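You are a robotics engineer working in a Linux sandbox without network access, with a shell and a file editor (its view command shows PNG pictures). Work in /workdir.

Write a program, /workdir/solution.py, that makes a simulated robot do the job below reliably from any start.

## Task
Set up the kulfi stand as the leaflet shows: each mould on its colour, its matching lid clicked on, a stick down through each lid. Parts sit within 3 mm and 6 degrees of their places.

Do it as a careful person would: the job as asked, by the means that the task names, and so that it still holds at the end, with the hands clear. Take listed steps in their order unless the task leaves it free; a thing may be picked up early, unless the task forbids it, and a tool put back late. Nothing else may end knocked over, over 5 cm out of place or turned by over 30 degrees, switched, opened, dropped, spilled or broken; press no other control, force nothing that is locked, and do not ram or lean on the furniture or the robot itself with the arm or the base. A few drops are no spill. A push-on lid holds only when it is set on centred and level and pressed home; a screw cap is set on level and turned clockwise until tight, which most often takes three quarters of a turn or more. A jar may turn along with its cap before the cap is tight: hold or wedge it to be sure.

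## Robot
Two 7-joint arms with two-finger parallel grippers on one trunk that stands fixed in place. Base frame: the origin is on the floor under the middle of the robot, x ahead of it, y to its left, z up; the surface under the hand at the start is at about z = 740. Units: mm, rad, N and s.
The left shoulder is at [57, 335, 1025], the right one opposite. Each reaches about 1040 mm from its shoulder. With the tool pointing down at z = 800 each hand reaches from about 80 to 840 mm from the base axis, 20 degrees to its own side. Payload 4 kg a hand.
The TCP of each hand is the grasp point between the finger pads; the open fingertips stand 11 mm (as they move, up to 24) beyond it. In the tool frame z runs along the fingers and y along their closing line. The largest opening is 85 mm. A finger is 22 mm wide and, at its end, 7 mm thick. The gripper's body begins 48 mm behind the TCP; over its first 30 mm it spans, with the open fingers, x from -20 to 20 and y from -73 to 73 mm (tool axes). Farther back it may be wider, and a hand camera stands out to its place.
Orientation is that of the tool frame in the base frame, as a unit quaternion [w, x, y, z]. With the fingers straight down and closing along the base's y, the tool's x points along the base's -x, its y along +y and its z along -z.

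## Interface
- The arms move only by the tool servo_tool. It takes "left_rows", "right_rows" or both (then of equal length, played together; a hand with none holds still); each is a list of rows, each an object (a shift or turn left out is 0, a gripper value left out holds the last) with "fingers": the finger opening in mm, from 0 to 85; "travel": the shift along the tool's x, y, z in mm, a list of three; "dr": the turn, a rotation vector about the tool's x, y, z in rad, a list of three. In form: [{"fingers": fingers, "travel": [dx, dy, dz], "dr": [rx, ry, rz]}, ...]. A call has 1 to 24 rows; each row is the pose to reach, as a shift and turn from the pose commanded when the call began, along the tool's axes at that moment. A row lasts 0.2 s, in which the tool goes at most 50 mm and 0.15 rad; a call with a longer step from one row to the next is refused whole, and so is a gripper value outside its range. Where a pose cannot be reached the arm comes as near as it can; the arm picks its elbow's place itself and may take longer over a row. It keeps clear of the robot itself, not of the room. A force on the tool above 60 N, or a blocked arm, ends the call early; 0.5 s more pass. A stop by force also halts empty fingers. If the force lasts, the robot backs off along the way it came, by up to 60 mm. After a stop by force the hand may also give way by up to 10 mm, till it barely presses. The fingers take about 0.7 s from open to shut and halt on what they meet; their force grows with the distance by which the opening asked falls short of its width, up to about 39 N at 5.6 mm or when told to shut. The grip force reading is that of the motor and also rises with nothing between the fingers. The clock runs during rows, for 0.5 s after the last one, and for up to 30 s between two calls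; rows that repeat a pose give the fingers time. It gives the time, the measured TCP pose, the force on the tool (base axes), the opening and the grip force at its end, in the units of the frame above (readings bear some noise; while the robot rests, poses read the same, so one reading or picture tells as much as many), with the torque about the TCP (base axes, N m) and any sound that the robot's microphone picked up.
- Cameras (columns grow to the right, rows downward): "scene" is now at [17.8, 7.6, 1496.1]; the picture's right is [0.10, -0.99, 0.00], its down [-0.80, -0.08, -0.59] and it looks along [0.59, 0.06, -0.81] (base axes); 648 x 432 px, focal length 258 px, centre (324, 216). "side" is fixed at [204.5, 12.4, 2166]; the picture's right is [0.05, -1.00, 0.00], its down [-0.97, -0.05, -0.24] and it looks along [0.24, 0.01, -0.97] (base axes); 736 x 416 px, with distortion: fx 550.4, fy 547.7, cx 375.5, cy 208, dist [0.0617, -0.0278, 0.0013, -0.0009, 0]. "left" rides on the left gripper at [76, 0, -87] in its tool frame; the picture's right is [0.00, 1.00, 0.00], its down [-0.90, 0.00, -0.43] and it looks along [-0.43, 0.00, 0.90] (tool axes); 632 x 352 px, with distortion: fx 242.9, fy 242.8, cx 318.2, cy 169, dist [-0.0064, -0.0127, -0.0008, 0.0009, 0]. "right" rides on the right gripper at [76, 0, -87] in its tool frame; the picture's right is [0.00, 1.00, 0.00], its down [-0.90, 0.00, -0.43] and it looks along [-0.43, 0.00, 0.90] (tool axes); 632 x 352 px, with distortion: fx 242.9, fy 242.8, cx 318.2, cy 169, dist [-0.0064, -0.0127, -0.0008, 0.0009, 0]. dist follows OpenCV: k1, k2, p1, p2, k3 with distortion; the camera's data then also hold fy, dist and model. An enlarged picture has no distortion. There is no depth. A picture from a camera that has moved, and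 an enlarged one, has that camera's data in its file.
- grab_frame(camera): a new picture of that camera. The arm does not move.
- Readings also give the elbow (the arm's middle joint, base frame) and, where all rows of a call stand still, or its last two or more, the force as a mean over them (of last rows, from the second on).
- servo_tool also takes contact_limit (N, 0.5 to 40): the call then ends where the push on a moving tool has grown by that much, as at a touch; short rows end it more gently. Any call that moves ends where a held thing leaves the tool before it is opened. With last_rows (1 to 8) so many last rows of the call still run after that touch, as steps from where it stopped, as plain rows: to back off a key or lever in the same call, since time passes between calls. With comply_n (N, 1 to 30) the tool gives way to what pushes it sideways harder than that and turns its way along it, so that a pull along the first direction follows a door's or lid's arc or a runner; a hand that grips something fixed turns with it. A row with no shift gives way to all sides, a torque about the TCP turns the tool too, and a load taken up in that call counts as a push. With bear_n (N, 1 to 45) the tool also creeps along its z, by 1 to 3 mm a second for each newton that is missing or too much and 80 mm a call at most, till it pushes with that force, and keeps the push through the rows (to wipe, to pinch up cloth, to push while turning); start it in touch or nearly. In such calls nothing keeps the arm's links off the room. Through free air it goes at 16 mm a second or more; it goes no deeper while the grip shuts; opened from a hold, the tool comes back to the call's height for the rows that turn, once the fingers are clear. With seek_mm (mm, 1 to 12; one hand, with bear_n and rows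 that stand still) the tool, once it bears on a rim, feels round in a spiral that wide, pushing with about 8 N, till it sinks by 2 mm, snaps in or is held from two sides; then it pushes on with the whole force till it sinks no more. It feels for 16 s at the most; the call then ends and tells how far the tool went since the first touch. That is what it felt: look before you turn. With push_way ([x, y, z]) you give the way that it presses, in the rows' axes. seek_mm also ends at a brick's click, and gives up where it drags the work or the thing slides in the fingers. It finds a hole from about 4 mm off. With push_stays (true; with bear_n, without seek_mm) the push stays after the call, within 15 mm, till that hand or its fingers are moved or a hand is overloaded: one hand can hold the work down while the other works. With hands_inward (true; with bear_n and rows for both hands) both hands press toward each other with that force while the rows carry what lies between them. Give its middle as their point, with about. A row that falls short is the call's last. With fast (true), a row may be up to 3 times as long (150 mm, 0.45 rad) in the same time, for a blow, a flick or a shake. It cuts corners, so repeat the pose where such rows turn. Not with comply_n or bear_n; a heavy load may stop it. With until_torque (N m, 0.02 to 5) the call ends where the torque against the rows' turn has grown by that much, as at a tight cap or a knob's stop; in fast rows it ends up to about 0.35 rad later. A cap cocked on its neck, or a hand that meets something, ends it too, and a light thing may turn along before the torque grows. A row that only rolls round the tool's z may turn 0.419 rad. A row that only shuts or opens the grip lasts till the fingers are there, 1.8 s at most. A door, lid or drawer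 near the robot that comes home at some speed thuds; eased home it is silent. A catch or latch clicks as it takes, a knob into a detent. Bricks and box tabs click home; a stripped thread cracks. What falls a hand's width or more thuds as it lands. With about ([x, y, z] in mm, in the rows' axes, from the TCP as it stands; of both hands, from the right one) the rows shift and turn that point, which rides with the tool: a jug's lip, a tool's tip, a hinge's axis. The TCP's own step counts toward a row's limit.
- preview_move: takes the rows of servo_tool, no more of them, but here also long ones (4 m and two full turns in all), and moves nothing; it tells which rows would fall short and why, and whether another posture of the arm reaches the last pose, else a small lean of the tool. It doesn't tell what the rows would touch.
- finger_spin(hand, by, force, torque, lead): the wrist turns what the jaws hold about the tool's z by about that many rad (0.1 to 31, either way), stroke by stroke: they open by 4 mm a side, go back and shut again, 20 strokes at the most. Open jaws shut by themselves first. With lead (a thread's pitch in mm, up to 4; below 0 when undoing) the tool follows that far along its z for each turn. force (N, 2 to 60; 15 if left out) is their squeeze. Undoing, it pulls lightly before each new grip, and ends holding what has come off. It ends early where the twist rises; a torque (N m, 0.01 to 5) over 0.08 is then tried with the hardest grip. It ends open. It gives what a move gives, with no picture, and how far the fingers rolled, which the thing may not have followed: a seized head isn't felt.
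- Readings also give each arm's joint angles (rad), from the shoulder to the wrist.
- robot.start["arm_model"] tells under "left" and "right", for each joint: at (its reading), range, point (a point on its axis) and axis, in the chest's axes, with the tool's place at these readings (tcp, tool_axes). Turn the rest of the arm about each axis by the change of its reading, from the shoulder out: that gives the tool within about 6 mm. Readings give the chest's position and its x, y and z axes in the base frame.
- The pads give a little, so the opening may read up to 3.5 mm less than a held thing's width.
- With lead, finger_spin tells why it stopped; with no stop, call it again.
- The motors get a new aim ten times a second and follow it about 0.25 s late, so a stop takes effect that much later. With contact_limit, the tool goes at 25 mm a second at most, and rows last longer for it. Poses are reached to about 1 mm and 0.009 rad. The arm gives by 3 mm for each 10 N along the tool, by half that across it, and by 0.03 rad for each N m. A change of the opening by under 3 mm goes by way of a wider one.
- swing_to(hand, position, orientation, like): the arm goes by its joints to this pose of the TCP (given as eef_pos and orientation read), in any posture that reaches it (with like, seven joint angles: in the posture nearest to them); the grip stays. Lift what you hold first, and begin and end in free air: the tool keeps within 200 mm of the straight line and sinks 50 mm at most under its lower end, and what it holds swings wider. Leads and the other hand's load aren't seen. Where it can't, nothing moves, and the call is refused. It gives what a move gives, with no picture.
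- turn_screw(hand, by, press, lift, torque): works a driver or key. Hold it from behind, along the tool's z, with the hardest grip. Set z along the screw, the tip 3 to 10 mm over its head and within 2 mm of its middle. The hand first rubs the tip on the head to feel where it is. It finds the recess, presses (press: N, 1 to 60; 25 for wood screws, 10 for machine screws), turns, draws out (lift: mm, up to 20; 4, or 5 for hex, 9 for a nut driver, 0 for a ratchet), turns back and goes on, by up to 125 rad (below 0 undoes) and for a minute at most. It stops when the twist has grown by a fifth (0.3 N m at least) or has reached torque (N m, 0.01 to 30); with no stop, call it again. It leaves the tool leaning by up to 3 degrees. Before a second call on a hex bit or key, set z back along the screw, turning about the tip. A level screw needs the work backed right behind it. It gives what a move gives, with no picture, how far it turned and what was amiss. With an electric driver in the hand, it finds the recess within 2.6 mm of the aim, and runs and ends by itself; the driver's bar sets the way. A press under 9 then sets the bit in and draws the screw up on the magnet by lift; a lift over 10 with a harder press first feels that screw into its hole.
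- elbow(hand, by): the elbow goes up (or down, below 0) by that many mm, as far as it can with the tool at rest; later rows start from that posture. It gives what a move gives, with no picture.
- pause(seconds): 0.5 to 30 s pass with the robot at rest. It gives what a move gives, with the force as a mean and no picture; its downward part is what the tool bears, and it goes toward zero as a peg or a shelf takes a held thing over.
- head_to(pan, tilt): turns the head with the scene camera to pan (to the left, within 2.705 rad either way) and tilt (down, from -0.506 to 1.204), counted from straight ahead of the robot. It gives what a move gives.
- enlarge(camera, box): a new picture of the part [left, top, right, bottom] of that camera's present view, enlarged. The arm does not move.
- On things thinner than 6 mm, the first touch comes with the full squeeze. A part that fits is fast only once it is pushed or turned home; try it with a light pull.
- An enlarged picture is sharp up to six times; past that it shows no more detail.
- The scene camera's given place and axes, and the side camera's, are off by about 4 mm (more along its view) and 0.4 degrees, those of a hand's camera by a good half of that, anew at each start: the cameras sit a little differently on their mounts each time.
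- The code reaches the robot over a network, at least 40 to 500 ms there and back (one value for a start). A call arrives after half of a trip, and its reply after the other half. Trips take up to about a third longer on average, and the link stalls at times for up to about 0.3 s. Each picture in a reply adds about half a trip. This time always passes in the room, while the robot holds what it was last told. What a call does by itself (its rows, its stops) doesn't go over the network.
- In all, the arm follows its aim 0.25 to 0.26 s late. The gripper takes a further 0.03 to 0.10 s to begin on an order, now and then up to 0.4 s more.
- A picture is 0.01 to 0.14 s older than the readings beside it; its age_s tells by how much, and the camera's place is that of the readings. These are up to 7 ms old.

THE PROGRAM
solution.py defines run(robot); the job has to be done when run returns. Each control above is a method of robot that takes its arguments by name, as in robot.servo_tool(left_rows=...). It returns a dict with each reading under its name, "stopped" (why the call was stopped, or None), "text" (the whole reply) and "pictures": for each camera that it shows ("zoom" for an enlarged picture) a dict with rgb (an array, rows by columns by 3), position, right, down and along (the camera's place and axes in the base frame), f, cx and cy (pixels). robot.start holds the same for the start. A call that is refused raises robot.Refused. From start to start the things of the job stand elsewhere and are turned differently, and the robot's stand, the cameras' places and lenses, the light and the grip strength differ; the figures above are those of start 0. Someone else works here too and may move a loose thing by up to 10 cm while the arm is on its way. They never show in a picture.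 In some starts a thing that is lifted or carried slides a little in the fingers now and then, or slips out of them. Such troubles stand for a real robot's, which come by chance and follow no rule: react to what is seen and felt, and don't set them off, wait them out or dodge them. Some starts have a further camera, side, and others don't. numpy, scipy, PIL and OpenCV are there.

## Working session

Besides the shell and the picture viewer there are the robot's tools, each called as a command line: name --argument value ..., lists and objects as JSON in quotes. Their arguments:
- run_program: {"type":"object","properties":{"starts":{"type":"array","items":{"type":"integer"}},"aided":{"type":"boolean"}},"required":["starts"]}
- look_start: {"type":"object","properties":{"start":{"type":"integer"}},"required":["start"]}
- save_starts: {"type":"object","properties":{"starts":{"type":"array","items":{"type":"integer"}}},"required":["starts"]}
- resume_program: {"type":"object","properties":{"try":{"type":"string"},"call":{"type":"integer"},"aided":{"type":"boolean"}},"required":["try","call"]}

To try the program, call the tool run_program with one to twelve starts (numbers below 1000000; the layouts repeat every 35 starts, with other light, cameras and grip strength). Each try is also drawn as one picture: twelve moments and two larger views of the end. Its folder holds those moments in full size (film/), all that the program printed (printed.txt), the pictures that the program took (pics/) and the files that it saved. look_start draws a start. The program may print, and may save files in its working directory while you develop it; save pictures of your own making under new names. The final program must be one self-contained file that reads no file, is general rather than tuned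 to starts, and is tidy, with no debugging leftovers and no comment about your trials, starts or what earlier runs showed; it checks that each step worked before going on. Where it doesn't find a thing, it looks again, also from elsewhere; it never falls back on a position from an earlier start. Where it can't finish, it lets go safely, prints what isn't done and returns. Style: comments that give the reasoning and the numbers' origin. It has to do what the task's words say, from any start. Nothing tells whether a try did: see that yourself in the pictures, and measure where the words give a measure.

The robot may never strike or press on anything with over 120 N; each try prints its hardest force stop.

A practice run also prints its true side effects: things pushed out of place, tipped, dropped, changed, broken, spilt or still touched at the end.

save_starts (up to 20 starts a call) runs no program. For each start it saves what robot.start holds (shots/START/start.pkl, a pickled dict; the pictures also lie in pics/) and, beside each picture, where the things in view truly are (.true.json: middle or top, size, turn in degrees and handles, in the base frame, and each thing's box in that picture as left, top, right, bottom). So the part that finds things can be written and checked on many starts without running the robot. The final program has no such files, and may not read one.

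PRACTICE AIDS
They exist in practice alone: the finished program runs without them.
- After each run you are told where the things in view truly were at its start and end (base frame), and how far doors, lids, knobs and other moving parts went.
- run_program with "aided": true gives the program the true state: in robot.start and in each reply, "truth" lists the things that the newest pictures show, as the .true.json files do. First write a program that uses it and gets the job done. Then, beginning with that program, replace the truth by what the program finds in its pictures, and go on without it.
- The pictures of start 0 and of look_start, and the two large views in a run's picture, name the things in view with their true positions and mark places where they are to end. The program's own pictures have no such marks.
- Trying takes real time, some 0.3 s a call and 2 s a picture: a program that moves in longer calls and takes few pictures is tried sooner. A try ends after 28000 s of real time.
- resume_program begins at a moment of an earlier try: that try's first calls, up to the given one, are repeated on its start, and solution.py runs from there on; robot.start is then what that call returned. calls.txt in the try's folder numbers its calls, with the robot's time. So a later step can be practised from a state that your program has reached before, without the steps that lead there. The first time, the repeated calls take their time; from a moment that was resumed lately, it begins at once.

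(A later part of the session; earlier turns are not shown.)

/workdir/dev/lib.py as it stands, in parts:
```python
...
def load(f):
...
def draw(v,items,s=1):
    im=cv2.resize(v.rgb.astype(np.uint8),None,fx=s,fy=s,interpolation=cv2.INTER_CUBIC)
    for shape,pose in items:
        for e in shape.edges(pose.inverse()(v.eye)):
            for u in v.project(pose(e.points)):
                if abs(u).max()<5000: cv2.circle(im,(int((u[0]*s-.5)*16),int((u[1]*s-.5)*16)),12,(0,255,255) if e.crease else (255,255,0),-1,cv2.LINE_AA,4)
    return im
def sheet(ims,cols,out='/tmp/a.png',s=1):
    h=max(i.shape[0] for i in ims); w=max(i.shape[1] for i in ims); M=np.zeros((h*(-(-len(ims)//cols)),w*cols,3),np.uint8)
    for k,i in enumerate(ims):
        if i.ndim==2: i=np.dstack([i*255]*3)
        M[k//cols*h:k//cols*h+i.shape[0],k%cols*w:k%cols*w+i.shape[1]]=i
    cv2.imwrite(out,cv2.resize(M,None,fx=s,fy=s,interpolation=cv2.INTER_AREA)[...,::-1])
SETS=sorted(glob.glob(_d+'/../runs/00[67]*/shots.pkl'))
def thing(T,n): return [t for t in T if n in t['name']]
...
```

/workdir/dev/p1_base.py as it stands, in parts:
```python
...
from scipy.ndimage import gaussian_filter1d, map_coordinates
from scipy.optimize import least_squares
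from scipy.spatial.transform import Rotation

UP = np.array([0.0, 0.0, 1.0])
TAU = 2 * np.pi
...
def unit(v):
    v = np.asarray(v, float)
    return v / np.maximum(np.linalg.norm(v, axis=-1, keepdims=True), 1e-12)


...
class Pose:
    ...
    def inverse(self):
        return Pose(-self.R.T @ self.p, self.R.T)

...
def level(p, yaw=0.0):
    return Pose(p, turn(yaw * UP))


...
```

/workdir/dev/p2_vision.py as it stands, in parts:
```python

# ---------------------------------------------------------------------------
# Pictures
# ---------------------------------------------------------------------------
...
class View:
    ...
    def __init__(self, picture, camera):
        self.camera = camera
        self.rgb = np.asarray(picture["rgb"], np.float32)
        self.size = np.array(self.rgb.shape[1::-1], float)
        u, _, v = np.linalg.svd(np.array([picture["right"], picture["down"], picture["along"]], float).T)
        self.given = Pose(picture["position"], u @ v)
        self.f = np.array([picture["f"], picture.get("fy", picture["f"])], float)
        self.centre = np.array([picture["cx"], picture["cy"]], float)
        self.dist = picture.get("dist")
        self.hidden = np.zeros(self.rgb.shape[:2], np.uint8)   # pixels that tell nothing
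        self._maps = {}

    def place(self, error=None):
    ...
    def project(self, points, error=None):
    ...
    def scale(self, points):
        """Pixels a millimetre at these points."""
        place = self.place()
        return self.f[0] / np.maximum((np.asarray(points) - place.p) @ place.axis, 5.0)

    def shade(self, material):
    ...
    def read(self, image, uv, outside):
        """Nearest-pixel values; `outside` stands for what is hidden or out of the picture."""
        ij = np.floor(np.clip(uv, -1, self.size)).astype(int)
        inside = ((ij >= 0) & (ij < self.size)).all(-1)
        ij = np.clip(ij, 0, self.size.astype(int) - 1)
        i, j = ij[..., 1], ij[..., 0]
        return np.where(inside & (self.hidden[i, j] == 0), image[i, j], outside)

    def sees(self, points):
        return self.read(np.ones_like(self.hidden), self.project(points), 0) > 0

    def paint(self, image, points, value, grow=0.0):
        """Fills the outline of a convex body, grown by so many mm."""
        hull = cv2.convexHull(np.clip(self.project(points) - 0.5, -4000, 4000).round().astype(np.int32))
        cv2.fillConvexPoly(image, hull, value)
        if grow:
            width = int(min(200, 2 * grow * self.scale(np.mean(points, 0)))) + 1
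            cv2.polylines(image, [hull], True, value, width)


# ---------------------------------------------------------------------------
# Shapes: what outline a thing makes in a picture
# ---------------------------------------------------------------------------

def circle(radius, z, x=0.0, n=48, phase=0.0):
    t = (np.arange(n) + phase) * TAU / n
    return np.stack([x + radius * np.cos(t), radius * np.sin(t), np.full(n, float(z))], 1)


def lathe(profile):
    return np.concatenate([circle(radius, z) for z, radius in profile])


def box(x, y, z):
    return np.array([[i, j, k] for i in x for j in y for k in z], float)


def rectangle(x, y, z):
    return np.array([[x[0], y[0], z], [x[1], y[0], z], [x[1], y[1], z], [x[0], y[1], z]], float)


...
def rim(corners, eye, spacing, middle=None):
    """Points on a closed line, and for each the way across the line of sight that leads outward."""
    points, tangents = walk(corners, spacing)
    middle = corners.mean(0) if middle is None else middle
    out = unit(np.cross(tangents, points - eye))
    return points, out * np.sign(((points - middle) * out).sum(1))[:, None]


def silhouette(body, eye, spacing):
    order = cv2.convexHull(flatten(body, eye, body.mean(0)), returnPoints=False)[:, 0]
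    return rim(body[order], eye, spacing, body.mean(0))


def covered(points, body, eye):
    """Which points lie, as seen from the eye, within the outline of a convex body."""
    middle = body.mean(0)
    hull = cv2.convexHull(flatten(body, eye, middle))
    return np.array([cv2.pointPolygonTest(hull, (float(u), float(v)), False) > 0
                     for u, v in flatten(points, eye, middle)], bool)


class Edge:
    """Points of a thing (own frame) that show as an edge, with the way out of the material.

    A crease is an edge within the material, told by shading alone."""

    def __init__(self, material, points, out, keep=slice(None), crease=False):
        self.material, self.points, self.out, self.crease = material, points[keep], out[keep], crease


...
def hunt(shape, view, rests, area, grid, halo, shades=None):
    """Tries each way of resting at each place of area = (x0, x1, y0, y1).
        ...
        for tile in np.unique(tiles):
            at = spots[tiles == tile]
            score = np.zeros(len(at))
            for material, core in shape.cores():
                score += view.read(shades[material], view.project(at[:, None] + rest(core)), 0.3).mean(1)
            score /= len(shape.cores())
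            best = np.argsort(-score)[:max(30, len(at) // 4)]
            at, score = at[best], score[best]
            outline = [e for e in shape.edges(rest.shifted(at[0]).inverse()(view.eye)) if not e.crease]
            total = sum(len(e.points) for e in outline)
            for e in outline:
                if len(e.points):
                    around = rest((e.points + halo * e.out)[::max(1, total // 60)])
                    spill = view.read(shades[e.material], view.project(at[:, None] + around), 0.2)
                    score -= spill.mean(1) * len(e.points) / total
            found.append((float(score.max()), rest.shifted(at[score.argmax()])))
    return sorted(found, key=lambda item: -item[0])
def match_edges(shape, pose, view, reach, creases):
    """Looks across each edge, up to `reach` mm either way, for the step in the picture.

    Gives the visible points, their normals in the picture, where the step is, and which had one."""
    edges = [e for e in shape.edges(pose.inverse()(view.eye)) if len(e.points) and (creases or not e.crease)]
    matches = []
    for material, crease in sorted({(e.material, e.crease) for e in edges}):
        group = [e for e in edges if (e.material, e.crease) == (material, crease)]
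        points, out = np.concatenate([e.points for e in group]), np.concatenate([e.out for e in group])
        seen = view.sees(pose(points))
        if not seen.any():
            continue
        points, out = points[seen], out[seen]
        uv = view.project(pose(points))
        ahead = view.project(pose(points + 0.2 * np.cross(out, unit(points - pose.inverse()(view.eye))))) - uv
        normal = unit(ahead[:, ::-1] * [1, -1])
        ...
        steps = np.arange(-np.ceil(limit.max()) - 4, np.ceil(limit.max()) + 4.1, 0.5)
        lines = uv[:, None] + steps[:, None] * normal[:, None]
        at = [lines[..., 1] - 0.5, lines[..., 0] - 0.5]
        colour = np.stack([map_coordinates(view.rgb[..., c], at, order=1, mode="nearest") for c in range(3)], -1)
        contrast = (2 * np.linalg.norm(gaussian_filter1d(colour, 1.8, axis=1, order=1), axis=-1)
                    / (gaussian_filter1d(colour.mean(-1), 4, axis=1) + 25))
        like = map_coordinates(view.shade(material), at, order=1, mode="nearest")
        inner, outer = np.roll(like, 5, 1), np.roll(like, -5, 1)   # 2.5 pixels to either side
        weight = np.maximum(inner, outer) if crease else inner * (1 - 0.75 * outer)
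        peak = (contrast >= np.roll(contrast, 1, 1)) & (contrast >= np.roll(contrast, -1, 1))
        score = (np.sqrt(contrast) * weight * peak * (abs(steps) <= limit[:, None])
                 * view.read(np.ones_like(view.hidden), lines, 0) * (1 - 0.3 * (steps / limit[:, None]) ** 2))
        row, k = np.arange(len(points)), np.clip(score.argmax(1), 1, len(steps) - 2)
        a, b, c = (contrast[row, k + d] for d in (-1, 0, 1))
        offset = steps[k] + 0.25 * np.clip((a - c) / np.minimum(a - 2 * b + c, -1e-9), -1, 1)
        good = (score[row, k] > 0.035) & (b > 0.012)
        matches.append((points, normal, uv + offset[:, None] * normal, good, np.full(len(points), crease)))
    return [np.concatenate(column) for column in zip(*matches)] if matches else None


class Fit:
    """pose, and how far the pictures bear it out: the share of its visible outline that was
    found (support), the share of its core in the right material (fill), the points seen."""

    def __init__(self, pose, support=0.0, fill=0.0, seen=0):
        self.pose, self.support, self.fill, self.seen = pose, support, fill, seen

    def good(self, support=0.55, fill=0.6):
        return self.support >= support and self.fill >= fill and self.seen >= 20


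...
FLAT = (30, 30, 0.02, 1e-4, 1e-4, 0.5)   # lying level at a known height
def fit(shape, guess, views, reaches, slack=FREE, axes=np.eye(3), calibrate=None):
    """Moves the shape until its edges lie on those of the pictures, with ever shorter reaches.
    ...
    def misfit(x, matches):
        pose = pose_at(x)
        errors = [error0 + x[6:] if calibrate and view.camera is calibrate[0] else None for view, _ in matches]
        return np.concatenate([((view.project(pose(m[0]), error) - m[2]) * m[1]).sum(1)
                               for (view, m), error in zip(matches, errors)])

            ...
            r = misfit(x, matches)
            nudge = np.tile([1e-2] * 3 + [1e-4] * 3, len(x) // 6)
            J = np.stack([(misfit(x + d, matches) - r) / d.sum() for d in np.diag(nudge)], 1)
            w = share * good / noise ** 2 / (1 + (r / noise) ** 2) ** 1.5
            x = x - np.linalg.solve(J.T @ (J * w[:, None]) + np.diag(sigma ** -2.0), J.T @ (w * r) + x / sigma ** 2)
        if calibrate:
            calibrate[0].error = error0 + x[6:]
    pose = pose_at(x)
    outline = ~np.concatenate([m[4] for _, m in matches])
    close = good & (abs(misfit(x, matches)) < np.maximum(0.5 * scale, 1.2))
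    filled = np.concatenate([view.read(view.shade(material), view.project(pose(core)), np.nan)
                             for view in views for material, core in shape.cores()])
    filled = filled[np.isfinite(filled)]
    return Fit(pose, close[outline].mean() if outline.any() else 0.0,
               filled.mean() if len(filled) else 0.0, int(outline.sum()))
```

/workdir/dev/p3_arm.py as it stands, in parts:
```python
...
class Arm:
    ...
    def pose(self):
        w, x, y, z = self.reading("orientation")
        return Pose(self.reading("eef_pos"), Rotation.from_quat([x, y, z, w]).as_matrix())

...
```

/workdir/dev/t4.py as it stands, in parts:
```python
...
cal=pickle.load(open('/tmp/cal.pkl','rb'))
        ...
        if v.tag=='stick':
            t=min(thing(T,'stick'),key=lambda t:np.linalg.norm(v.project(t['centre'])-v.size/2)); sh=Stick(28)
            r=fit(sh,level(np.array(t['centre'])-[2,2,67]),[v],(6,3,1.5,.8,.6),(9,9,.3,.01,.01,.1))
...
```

View /tmp/a.png

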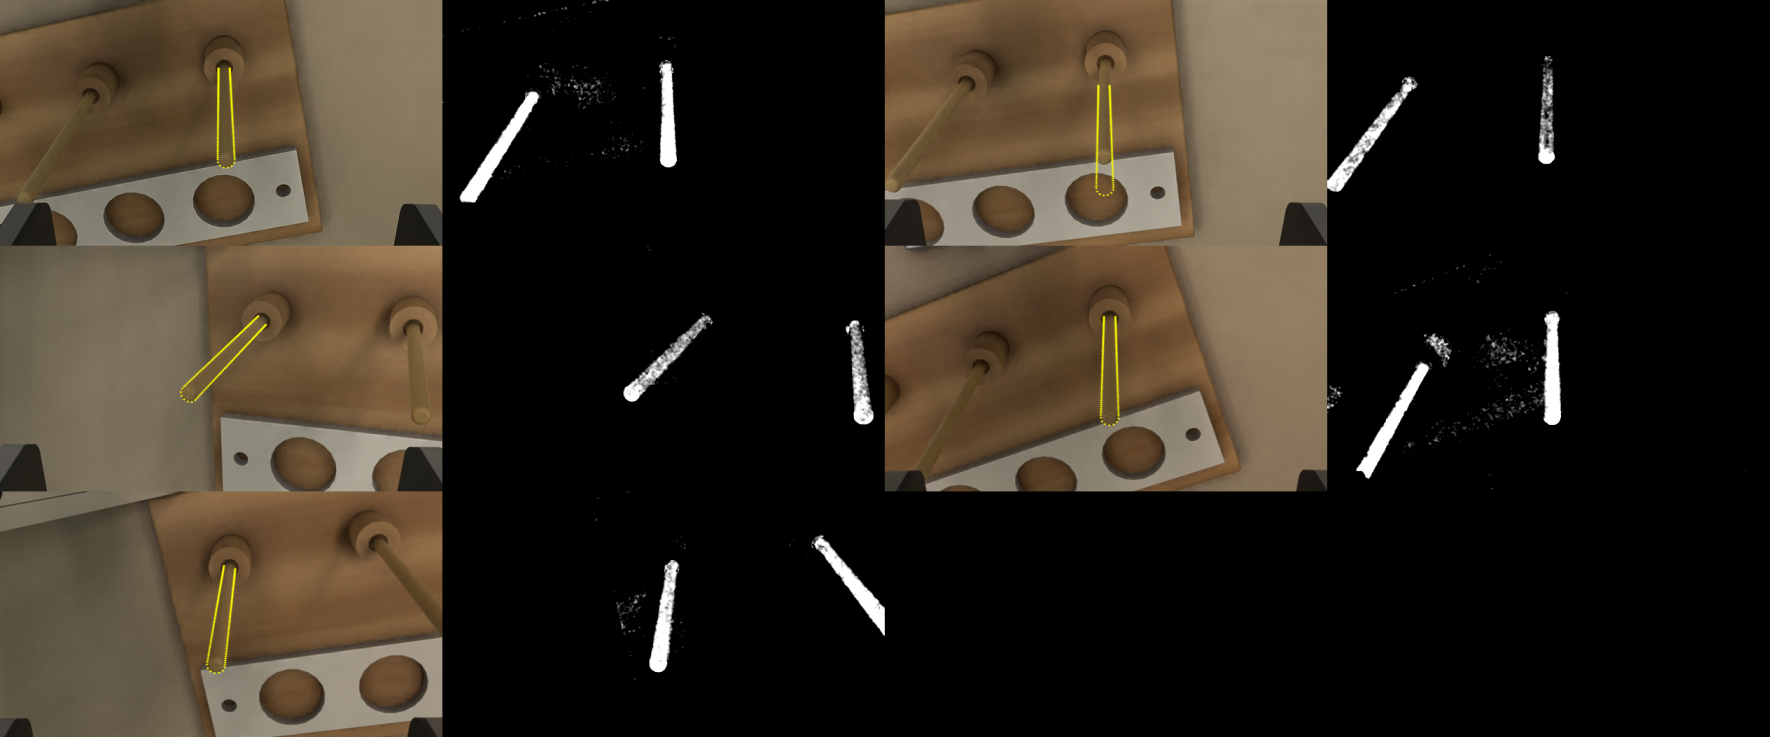

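```bash
cd /workdir/dev; cp p2_vision.py /tmp/p2_old.py; cp p3_arm.py /tmp/p3_old.py
cat > p1b_dims.py <<'E'
# ---------------------------------------------------------------------------
# The set's dimensions (mm), measured in calibrated close-ups. Lengths and
# widths of plates (_L, _W) are halves, counted from the middle.
# ---------------------------------------------------------------------------

TABLE = 740.0
COLOURS = ("orange", "green", "pink", "blue")   # in their order along the stand
SEATS = (-93.0, -31.0, 31.0, 93.0)
STAND_L, STAND_W, STAND_T = 148.0, 45.0, 10.7
STRIPE_L, STRIPE_W = 43.0, 19.75
RING_R, RING_H = 19.0, 4.0
POST_X, POST_R, POST_H, PIN_R, PIN_TOP = 133.0, 8.0, 46.3, 3.5, 60.3
HOLDER_L, HOLDER_W, HOLDER_T = 146.0, 28.0, 4.0
HOLE_R, PIN_HOLE_R = 20.35, 4.6
MOULD_H, MOULD_R, MOULD_FOOT_R, MOULD_MOUTH_R, MOULD_CONE_H = 85.0, 21.4, 11.85, 19.65, 74.2
LID_R, LID_H, COLLAR_R, COLLAR_MOUTH_R, COLLAR_TOP = 25.13, 12.0, 7.5, 5.75, 21.0
LID_SEAT = 76.5      # of a clicked lid's lower rim above the mould's foot
STICK_R, STICK_LENGTH = 3.0, 135.0
STICK_SEAT = 2.0     # of a stick's tip above the mould's foot
BOARD_W, BOARD_L, BOARD_T = 90.0, 155.0, 10.0
BOARD_ROW = (-114.0, -38.0, 38.0, 114.0)   # sockets for sticks on one board, rings on the other
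SOCKET_X, SOCKET_R, SOCKET_H = 51.5, 10.0, 28.0
BOARD_RING_X, BOARD_RING_R, BOARD_RING_H = -52.0, 21.0, 8.0
LEAFLET_W, LEAFLET_H, LEAFLET_BACK = 210.0, 265.0, 130.0


E
python3 - <<'E'
s=open('/workdir/dev/p2_vision.py').read()
a=s.index('    def sees(self, points):'); b=s.index('    def paint(')
s=s[:a]+'''    def sees(self, points):
        """Whether points are in the picture, and behind neither the hand nor one of the screens."""
        seen = self.read(np.ones_like(self.hidden), self.project(points), 0) > 0
        eye = self.eye
        for planes in self.screens:
            # The stretch of each ray that lies within all the planes of a convex body.
            start, rate = planes[:, :3] @ eye + planes[:, 3], (points - eye) @ planes[:, :3].T
            crossing = -start / np.where(abs(rate) < 1e-9, 1e-9, rate)
            enters = np.where(rate < 0, crossing, 0).max(1)
            leaves = np.where(rate < 0, 1, np.minimum(crossing, 1)).min(1)
            seen &= enters >= leaves
        return seen

    def screen(self, bodies, target, grow):
        """Notes which convex bodies, grown by so many mm, may hide points near the target."""
        def bounds(points):
            uv = self.project(points)
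            pad = (grow + 12) * self.scale(points).max()
            return uv.min(0) - pad, uv.max(0) + pad

        low, high = bounds(target)
        self.screens = [ConvexHull(body).equations - [0, 0, 0, grow] for body in bodies
                        if (bounds(body)[0] < high).all() and (bounds(body)[1] > low).all()]

'''+s[b:]
s=s.replace('''        self._maps = {}
''','''        self.screens = []
        self._maps = {}
''')
a=s.index('def lathe(profile)'); b=s.index('def box(')
s=s[:a]+'''def lathe(*profile, n=48, at=(0, 0, 0)):
    """A round body from (height, radius) pairs."""
    return np.concatenate([circle(radius, z, n=n) for z, radius in profile]) + at


'''+s[b:]
a=s.index('class Edge:'); b=s.index('# ---------------------------------------------------------------------------\n# Finding')
s=s[:a]+'''OUTLINE, CREASE, MOUTH = range(3)


class Edge:
    """Points of a thing (own frame) that show as an edge, with the way out of the material.

    A crease lies within the material and is told by shading alone. So is a mouth,
    which is known to be darker inside than its rim."""

    def __init__(self, material, points, out, keep=slice(None), kind=OUTLINE):
        self.material, self.points, self.out, self.kind = material, points[keep], out[keep], kind


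def mouth(material, radius, z, eye, spacing):
    points, out = rim(circle(radius, z), eye, spacing)
    return Edge(material, points, -out, kind=MOUTH)


class Shape:
    """body: its outline; blocks: rough convex parts that take up room; core: points within the
    material; middle: what it turns about in a fit; slack: how far that may lie from the material."""
    spacing, slack = 2.5, 2.0

    def edges(self, eye):
        return [Edge(self.material, *silhouette(self.body, eye, self.spacing))]

    def cores(self):
        return [(self.material, self.core)]


class Mould(Shape):
    """Origin in the middle of its foot, as with lids and sticks."""
    middle = MOULD_H / 2 * UP
    body = lathe((0, MOULD_FOOT_R), (MOULD_CONE_H, MOULD_R), (MOULD_H - 1, MOULD_R), (MOULD_H, MOULD_R - 0.6))
    blocks = [lathe((0, MOULD_FOOT_R), (MOULD_CONE_H, MOULD_R), (MOULD_H, MOULD_R), n=16)]
    core = lathe((6, 9), (22, 10), (38, 12), (54, 13), (68, 14), (82, 15), n=8)

    def __init__(self, colour):
        self.material = colour

    def edges(self, eye):
        edges = super().edges(eye)
        if eye[2] > MOULD_H:
            edges.append(mouth(self.material, MOULD_MOUTH_R, MOULD_H, eye, 2.5))
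        return edges


class Lid(Shape):
    spacing, middle = 2.0, LID_H / 2 * UP
    body = lathe((0, LID_R), (LID_H - 0.8, LID_R), (LID_H, LID_R - 0.8))
    blocks = [lathe((0, LID_R), (LID_H, LID_R), n=16), lathe((LID_H, COLLAR_R + 1), (COLLAR_TOP, COLLAR_R), n=12)]
    core = np.r_[circle(21, LID_H / 2, n=16), circle(12, LID_H / 2, n=10)]

    def __init__(self, colour):
        self.material = colour

    def edges(self, eye):
        points, out = silhouette(self.body, eye, self.spacing)
        edges = [Edge(self.material, points, out, ~covered(points, self.blocks[1], eye))]
        if eye[2] > COLLAR_TOP:
            edges.append(mouth(self.material, COLLAR_MOUTH_R, COLLAR_TOP, eye, 1.0))
            edges.append(Edge(self.material, *rim(circle(COLLAR_R, COLLAR_TOP), eye, 2.0), kind=CREASE))
            points, out = rim(circle(LID_R - 0.4, LID_H - 0.2), eye, 2.5)
            edges.append(Edge(self.material, points, out, unit(points[:, :2]) @ unit(eye)[:2] > 0.2, CREASE))
        return edges


class Stick(Shape):
    material, middle = "bamboo", STICK_LENGTH / 2 * UP
    body = lathe((0, STICK_R), (STICK_LENGTH, STICK_R), n=24)
    blocks = [lathe((0, STICK_R), (STICK_LENGTH, STICK_R), n=8)]
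    core = np.linspace(2, STICK_LENGTH - 2, 40)[:, None] * UP

    def edges(self, eye):
        # Only its ends tell where it is along its length, so they get more points than its sides.
        points, out = silhouette(self.body, eye, 0.5)
        at_end = abs(points[:, 2] - STICK_LENGTH / 2) > STICK_LENGTH / 2 - 0.01
        return [Edge(self.material, points, out, at_end | (np.arange(len(points)) % 5 == 0))]


class Holder(Shape):
    """Origin in the middle of the plate, x along it. Both faces are alike."""
    material, spacing, middle = "white", 4.0, np.zeros(3)
    body = box((-HOLDER_L, HOLDER_L), (-HOLDER_W, HOLDER_W), (-HOLDER_T, HOLDER_T))
    blocks = [body]
    core = np.r_[box((0, -62, 62, -120, 120), (0, -12, 12), (0,)), box(np.arange(-140, 141, 28), (-24, 24), (0,))]

    def edges(self, eye):
        # Its narrow sides face the table and take on its colour, so the upper face counts for more.
        near = HOLDER_T * np.sign(eye[2])
        face = rectangle((-HOLDER_L, HOLDER_L), (-HOLDER_W, HOLDER_W), near)
        edges = [Edge("white", *rim(face, eye, self.spacing))]
        for x, radius in [(x, HOLE_R) for x in SEATS] + [(x, PIN_HOLE_R) for x in (-POST_X, POST_X)]:
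            points, out = rim(circle(radius, near, x), eye, 2.5)
            edges.append(Edge("white", points, -out))
        return edges


class Stand(Shape):
    """Origin in the middle of the plate's top, x from orange to blue. It is known by its stripes."""
    middle, slack = np.zeros(3), 20.0
    body = box((-STAND_L, STAND_L), (-STAND_W, STAND_W), (-STAND_T, 0))
    blocks = [body] + [lathe((0, radius), (top, radius), n=8, at=(x, 0, 0))
                       for x in (-POST_X, POST_X) for radius, top in ((POST_R, POST_H), (PIN_R, PIN_TOP))]

    def edges(self, eye):
        edges = []
        for colour, x in zip(COLOURS, SEATS):
            points, out = rim(rectangle((x - STRIPE_W, x + STRIPE_W), (-STRIPE_L, STRIPE_L), 0), eye, 3.0)
            # The ring on each stripe reaches its sides and spoils the edge there.
            ring = lathe((0, RING_R + 2), (RING_H, RING_R + 2), n=16, at=(x, 0, 0))
            edges.append(Edge("deep " + colour, points, out, ~covered(points, ring, eye)))
        return edges

    def cores(self):
        return [("deep " + colour, box((x, x - 13, x + 13), (0, -39, 39, -25, 25), (0,)))
                for colour, x in zip(COLOURS, SEATS)]


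class Board(Shape):
    """Origin in the middle of its top, y along it, with a row of sockets or rings at x."""
    material, spacing, middle = "wood", 8.0, np.zeros(3)
    body = box((-BOARD_W, BOARD_W), (-BOARD_L, BOARD_L), (-BOARD_T, 0))
    core = box((0, -80, 80, -20, 20, -50, 50), (0, -145, 145, -100, 100, -50, 50), (0,))

    def __init__(self, x, radius, height):
        self.blocks = [self.body] + [lathe((0, radius), (height, radius), n=12, at=(x, y, 0)) for y in BOARD_ROW]


class Leaflet(Shape):
    """Origin in the middle of its foot, x toward its back."""
    material, spacing, middle = "white", 12.0, np.zeros(3)
    body = np.r_[box((0, 3), (-LEAFLET_W, LEAFLET_W), (0,)),
                 box((LEAFLET_BACK, LEAFLET_BACK + 3), (-LEAFLET_W, LEAFLET_W), (LEAFLET_H,))]
    blocks = [box((LEAFLET_BACK * t, 200), (-LEAFLET_W, LEAFLET_W), (0, LEAFLET_H * (t + 0.125)))
              for t in np.arange(8) / 8]
    core = np.array([[LEAFLET_BACK * t, y, LEAFLET_H * t] for t in (0.08, 0.3, 0.5, 0.7, 0.95)
                     for y in np.linspace(-200, 200, 11)])


'''+s[b:]
s=s.replace("if not e.crease]","if e.kind == OUTLINE]")
s=s.replace("if len(e.points) and (creases or not e.crease)]","if len(e.points) and (creases or e.kind == OUTLINE)]")
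s=s.replace("for material, crease in sorted({(e.material, e.crease) for e in edges}):","for material, kind in sorted({(e.material, e.kind) for e in edges}):")
s=s.replace("(e.material, e.crease) == (material, crease)","(e.material, e.kind) == (material, kind)")
s=s.replace('''        weight = np.maximum(inner, outer) if crease else inner * (1 - 0.75 * outer)
''','''        weight = inner * (1 - 0.75 * outer) if kind == OUTLINE else np.maximum(inner, outer)
        if kind == MOUTH:
            weight = weight * (gaussian_filter1d(colour.mean(-1), 1.8, axis=1, order=1) < 0)
''')
s=s.replace("np.full(len(points), crease)))","np.full(len(points), kind)))")
a=s.index("    outline = ~np.concatenate")
s=s[:a]+'''    close = good & (abs(misfit(x, matches)) < np.maximum(0.4 * scale, 1.1))
    filled = np.concatenate([view.read(view.shade(material), view.project(pose(core)), 0)[view.sees(pose(core))]
                             for view in views for material, core in shape.cores()])
    return Fit(pose, close.mean(), filled.mean() if len(filled) else 0.0, len(close))
'''
s=s.replace("pose, and how far the pictures bear it out: the share of its visible outline that was","pose, and how far the pictures bear it out: the share of its visible edges that was")
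open('/workdir/dev/p2_vision.py','w').write(s)
s=open('/workdir/dev/p1_base.py').read()
s=s.replace("from scipy.optimize import least_squares\n","from scipy.spatial import ConvexHull\n")
open('/workdir/dev/p1_base.py','w').write(s)
s=open('/workdir/dev/lib.py').read()
s=s.replace("if e.crease else","if e.kind else").replace("        for e in shape.edges(pose.inverse()(v.eye)):\n            for u in v.project(pose(e.points)):","        for e in shape.edges(pose.inverse()(v.eye)):\n            if len(e.points)==0: continue\n            for u in v.project(pose(e.points))[v.sees(pose(e.points))]:")
open('/workdir/dev/lib.py','w').write(s)
E
sed -i 's/Stick(28)/Stick(); v.screen([lathe((750,10),(778,10),at=[*t["centre"][:2],0])],np.array([t["centre"]]),1)/' t4.py; python3 t4.py
cat > t6.py <<'E'
from lib import *
import lib,time
ims=[]
for f in SETS:
    T,V,cams=load(f); vs=[v for v in V if v.tag=='survey']
    t0=time.time(); c=[]
    for v in vs[1:]: c+=hunt(Stand(),v,[level([0,0,750.7],y) for y in np.arange(0,TAU,.1)],(300,850,-350,350),7,5)
    c.sort(key=lambda i:-i[0]); r=fit(Stand(),c[0][1],vs[1:],(8,5,3,2),FLAT); t=thing(T,'stand')[0]
    print(f[-18:-10],'stand %.2f %.1fs'%(c[0][0],time.time()-t0),r.pose.p[:2]-t['centre'][:2],np.degrees(r.pose.yaw)-t['yaw'],'%.2f %.2f'%(r.support,r.fill))
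    S=pickle.load(open('/tmp/cal.pkl','rb'))[f][1]
    fit(Stand(),S,vs[1:],(8,5,3,2),(.3,.3,.01,1e-4,1e-4,.002),calibrate=(cams['scene'],(4,4,6,.007,.007,.007)))
    items=[]
    for t in thing(T,'board'):
        B=Board(SOCKET_X,SOCKET_R,SOCKET_H) if t['centre'][1]>0 else Board(BOARD_RING_X,BOARD_RING_R,BOARD_RING_H)
        r=fit(B,level([*t['centre'][:2],750],np.radians(t['yaw'])),vs[1:],(8,5,3,2),FLAT); print('  board',r.pose.p[:2]-t['centre'][:2],np.degrees(r.pose.yaw)-t['yaw'],'%.2f %.2f'%(r.support,r.fill)); items.append((B,r.pose))
    t=thing(T,'leaflet')
    if t: print(t[0]); items.append((Leaflet(),level([t[0]['centre'][0]-96,t[0]['centre'][1],740])))
    if len(ims)<4:
      for v in (vs[0],vs[2]):
        im=draw(v,items,1.5)
        for B,p in items[:2]:
            for b in B.blocks[1:]:
                for u in v.project(p(b[12:])): cv2.circle(im,tuple((u*1.5).astype(int).tolist()),1,(255,0,0),-1)
        ims.append(im)
sheet(ims,2)
E
python3 t6.py
```

```text
_start13 blue mould lid 19 [-0.35  0.44 -0.4   0.04 10.68  0.95  1.  ]
_start17 blue mould lid 16 [-0.78 -0.6  -0.16 -0.04  9.74  0.96  1.  ]
7_start5 orange mould lid 18 [-0.42  0.63 -0.75  0.61 10.29  0.93  1.  ]
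7_start5 blue mould lid 14 [-0.27  0.22 -0.27 -0.01  6.54  0.94  1.  ]
7_start9 blue kulfi mould 0 [ 1.36 -1.77  0.09  4.4  -0.28  0.79  1.  ]
7_start9 orange mould lid 23 [-0.19  0.7  -0.18  0.55 14.19  0.89  1.  ]
7_start9 green mould lid 22 [ -0.62  -0.02   1.1  -14.26  13.69   0.85   1.  ]
mould 26 [-0.12  0.14  0.28  0.5  -0.14  0.92  0.98] [0.66 0.55 0.61 0.8  0.52 0.04 0.04] [0.79 0.8 ]
lid 22 [-0.29  0.37  0.58  0.21  0.08  0.92  1.  ] [0.4  0.38 0.48 0.11 0.48 0.04 0.  ] [0.86 1.  ]
holder 21 [ 0.22  0.12 -0.93  0.26 -0.04  1.    1.  ] [0.77 0.71 0.29 0.14 0.28 0.   0.  ] [1. 1.]
stick 14 [ 0.18 -0.97  0.5   0.18  0.    0.89  0.87] [0.56 0.57 0.03 0.08 0.   0.07 0.16] [0.7  0.41]
6_start1 stand 0.90 9.4s [-6.06  1.71] -0.06135117802433854 0.93 0.98
_start10 stand 1.00 9.7s [4.5  4.11] -0.2911998584716997 0.98 0.99
  board [-0.89  1.17] 0.6432872335385014 0.74 0.82
_start13 stand 0.96 9.7s [-4.78  2.91] 0.06751096313696792 0.99 1.00
_start17 stand 0.91 8.9s [-5.16  3.73] -0.13638183078307975 0.93 1.00
7_start4 stand 0.98 9.2s [-3.03  4.16] 0.19794308854551446 0.98 1.00
7_start5 stand 0.94 6.8s [-4.24 -3.15] -0.07230007614328127 0.95 0.98
7_start9 stand 0.99 8.2s [6.51 3.87] -0.27580043299293777 0.99 1.00
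```

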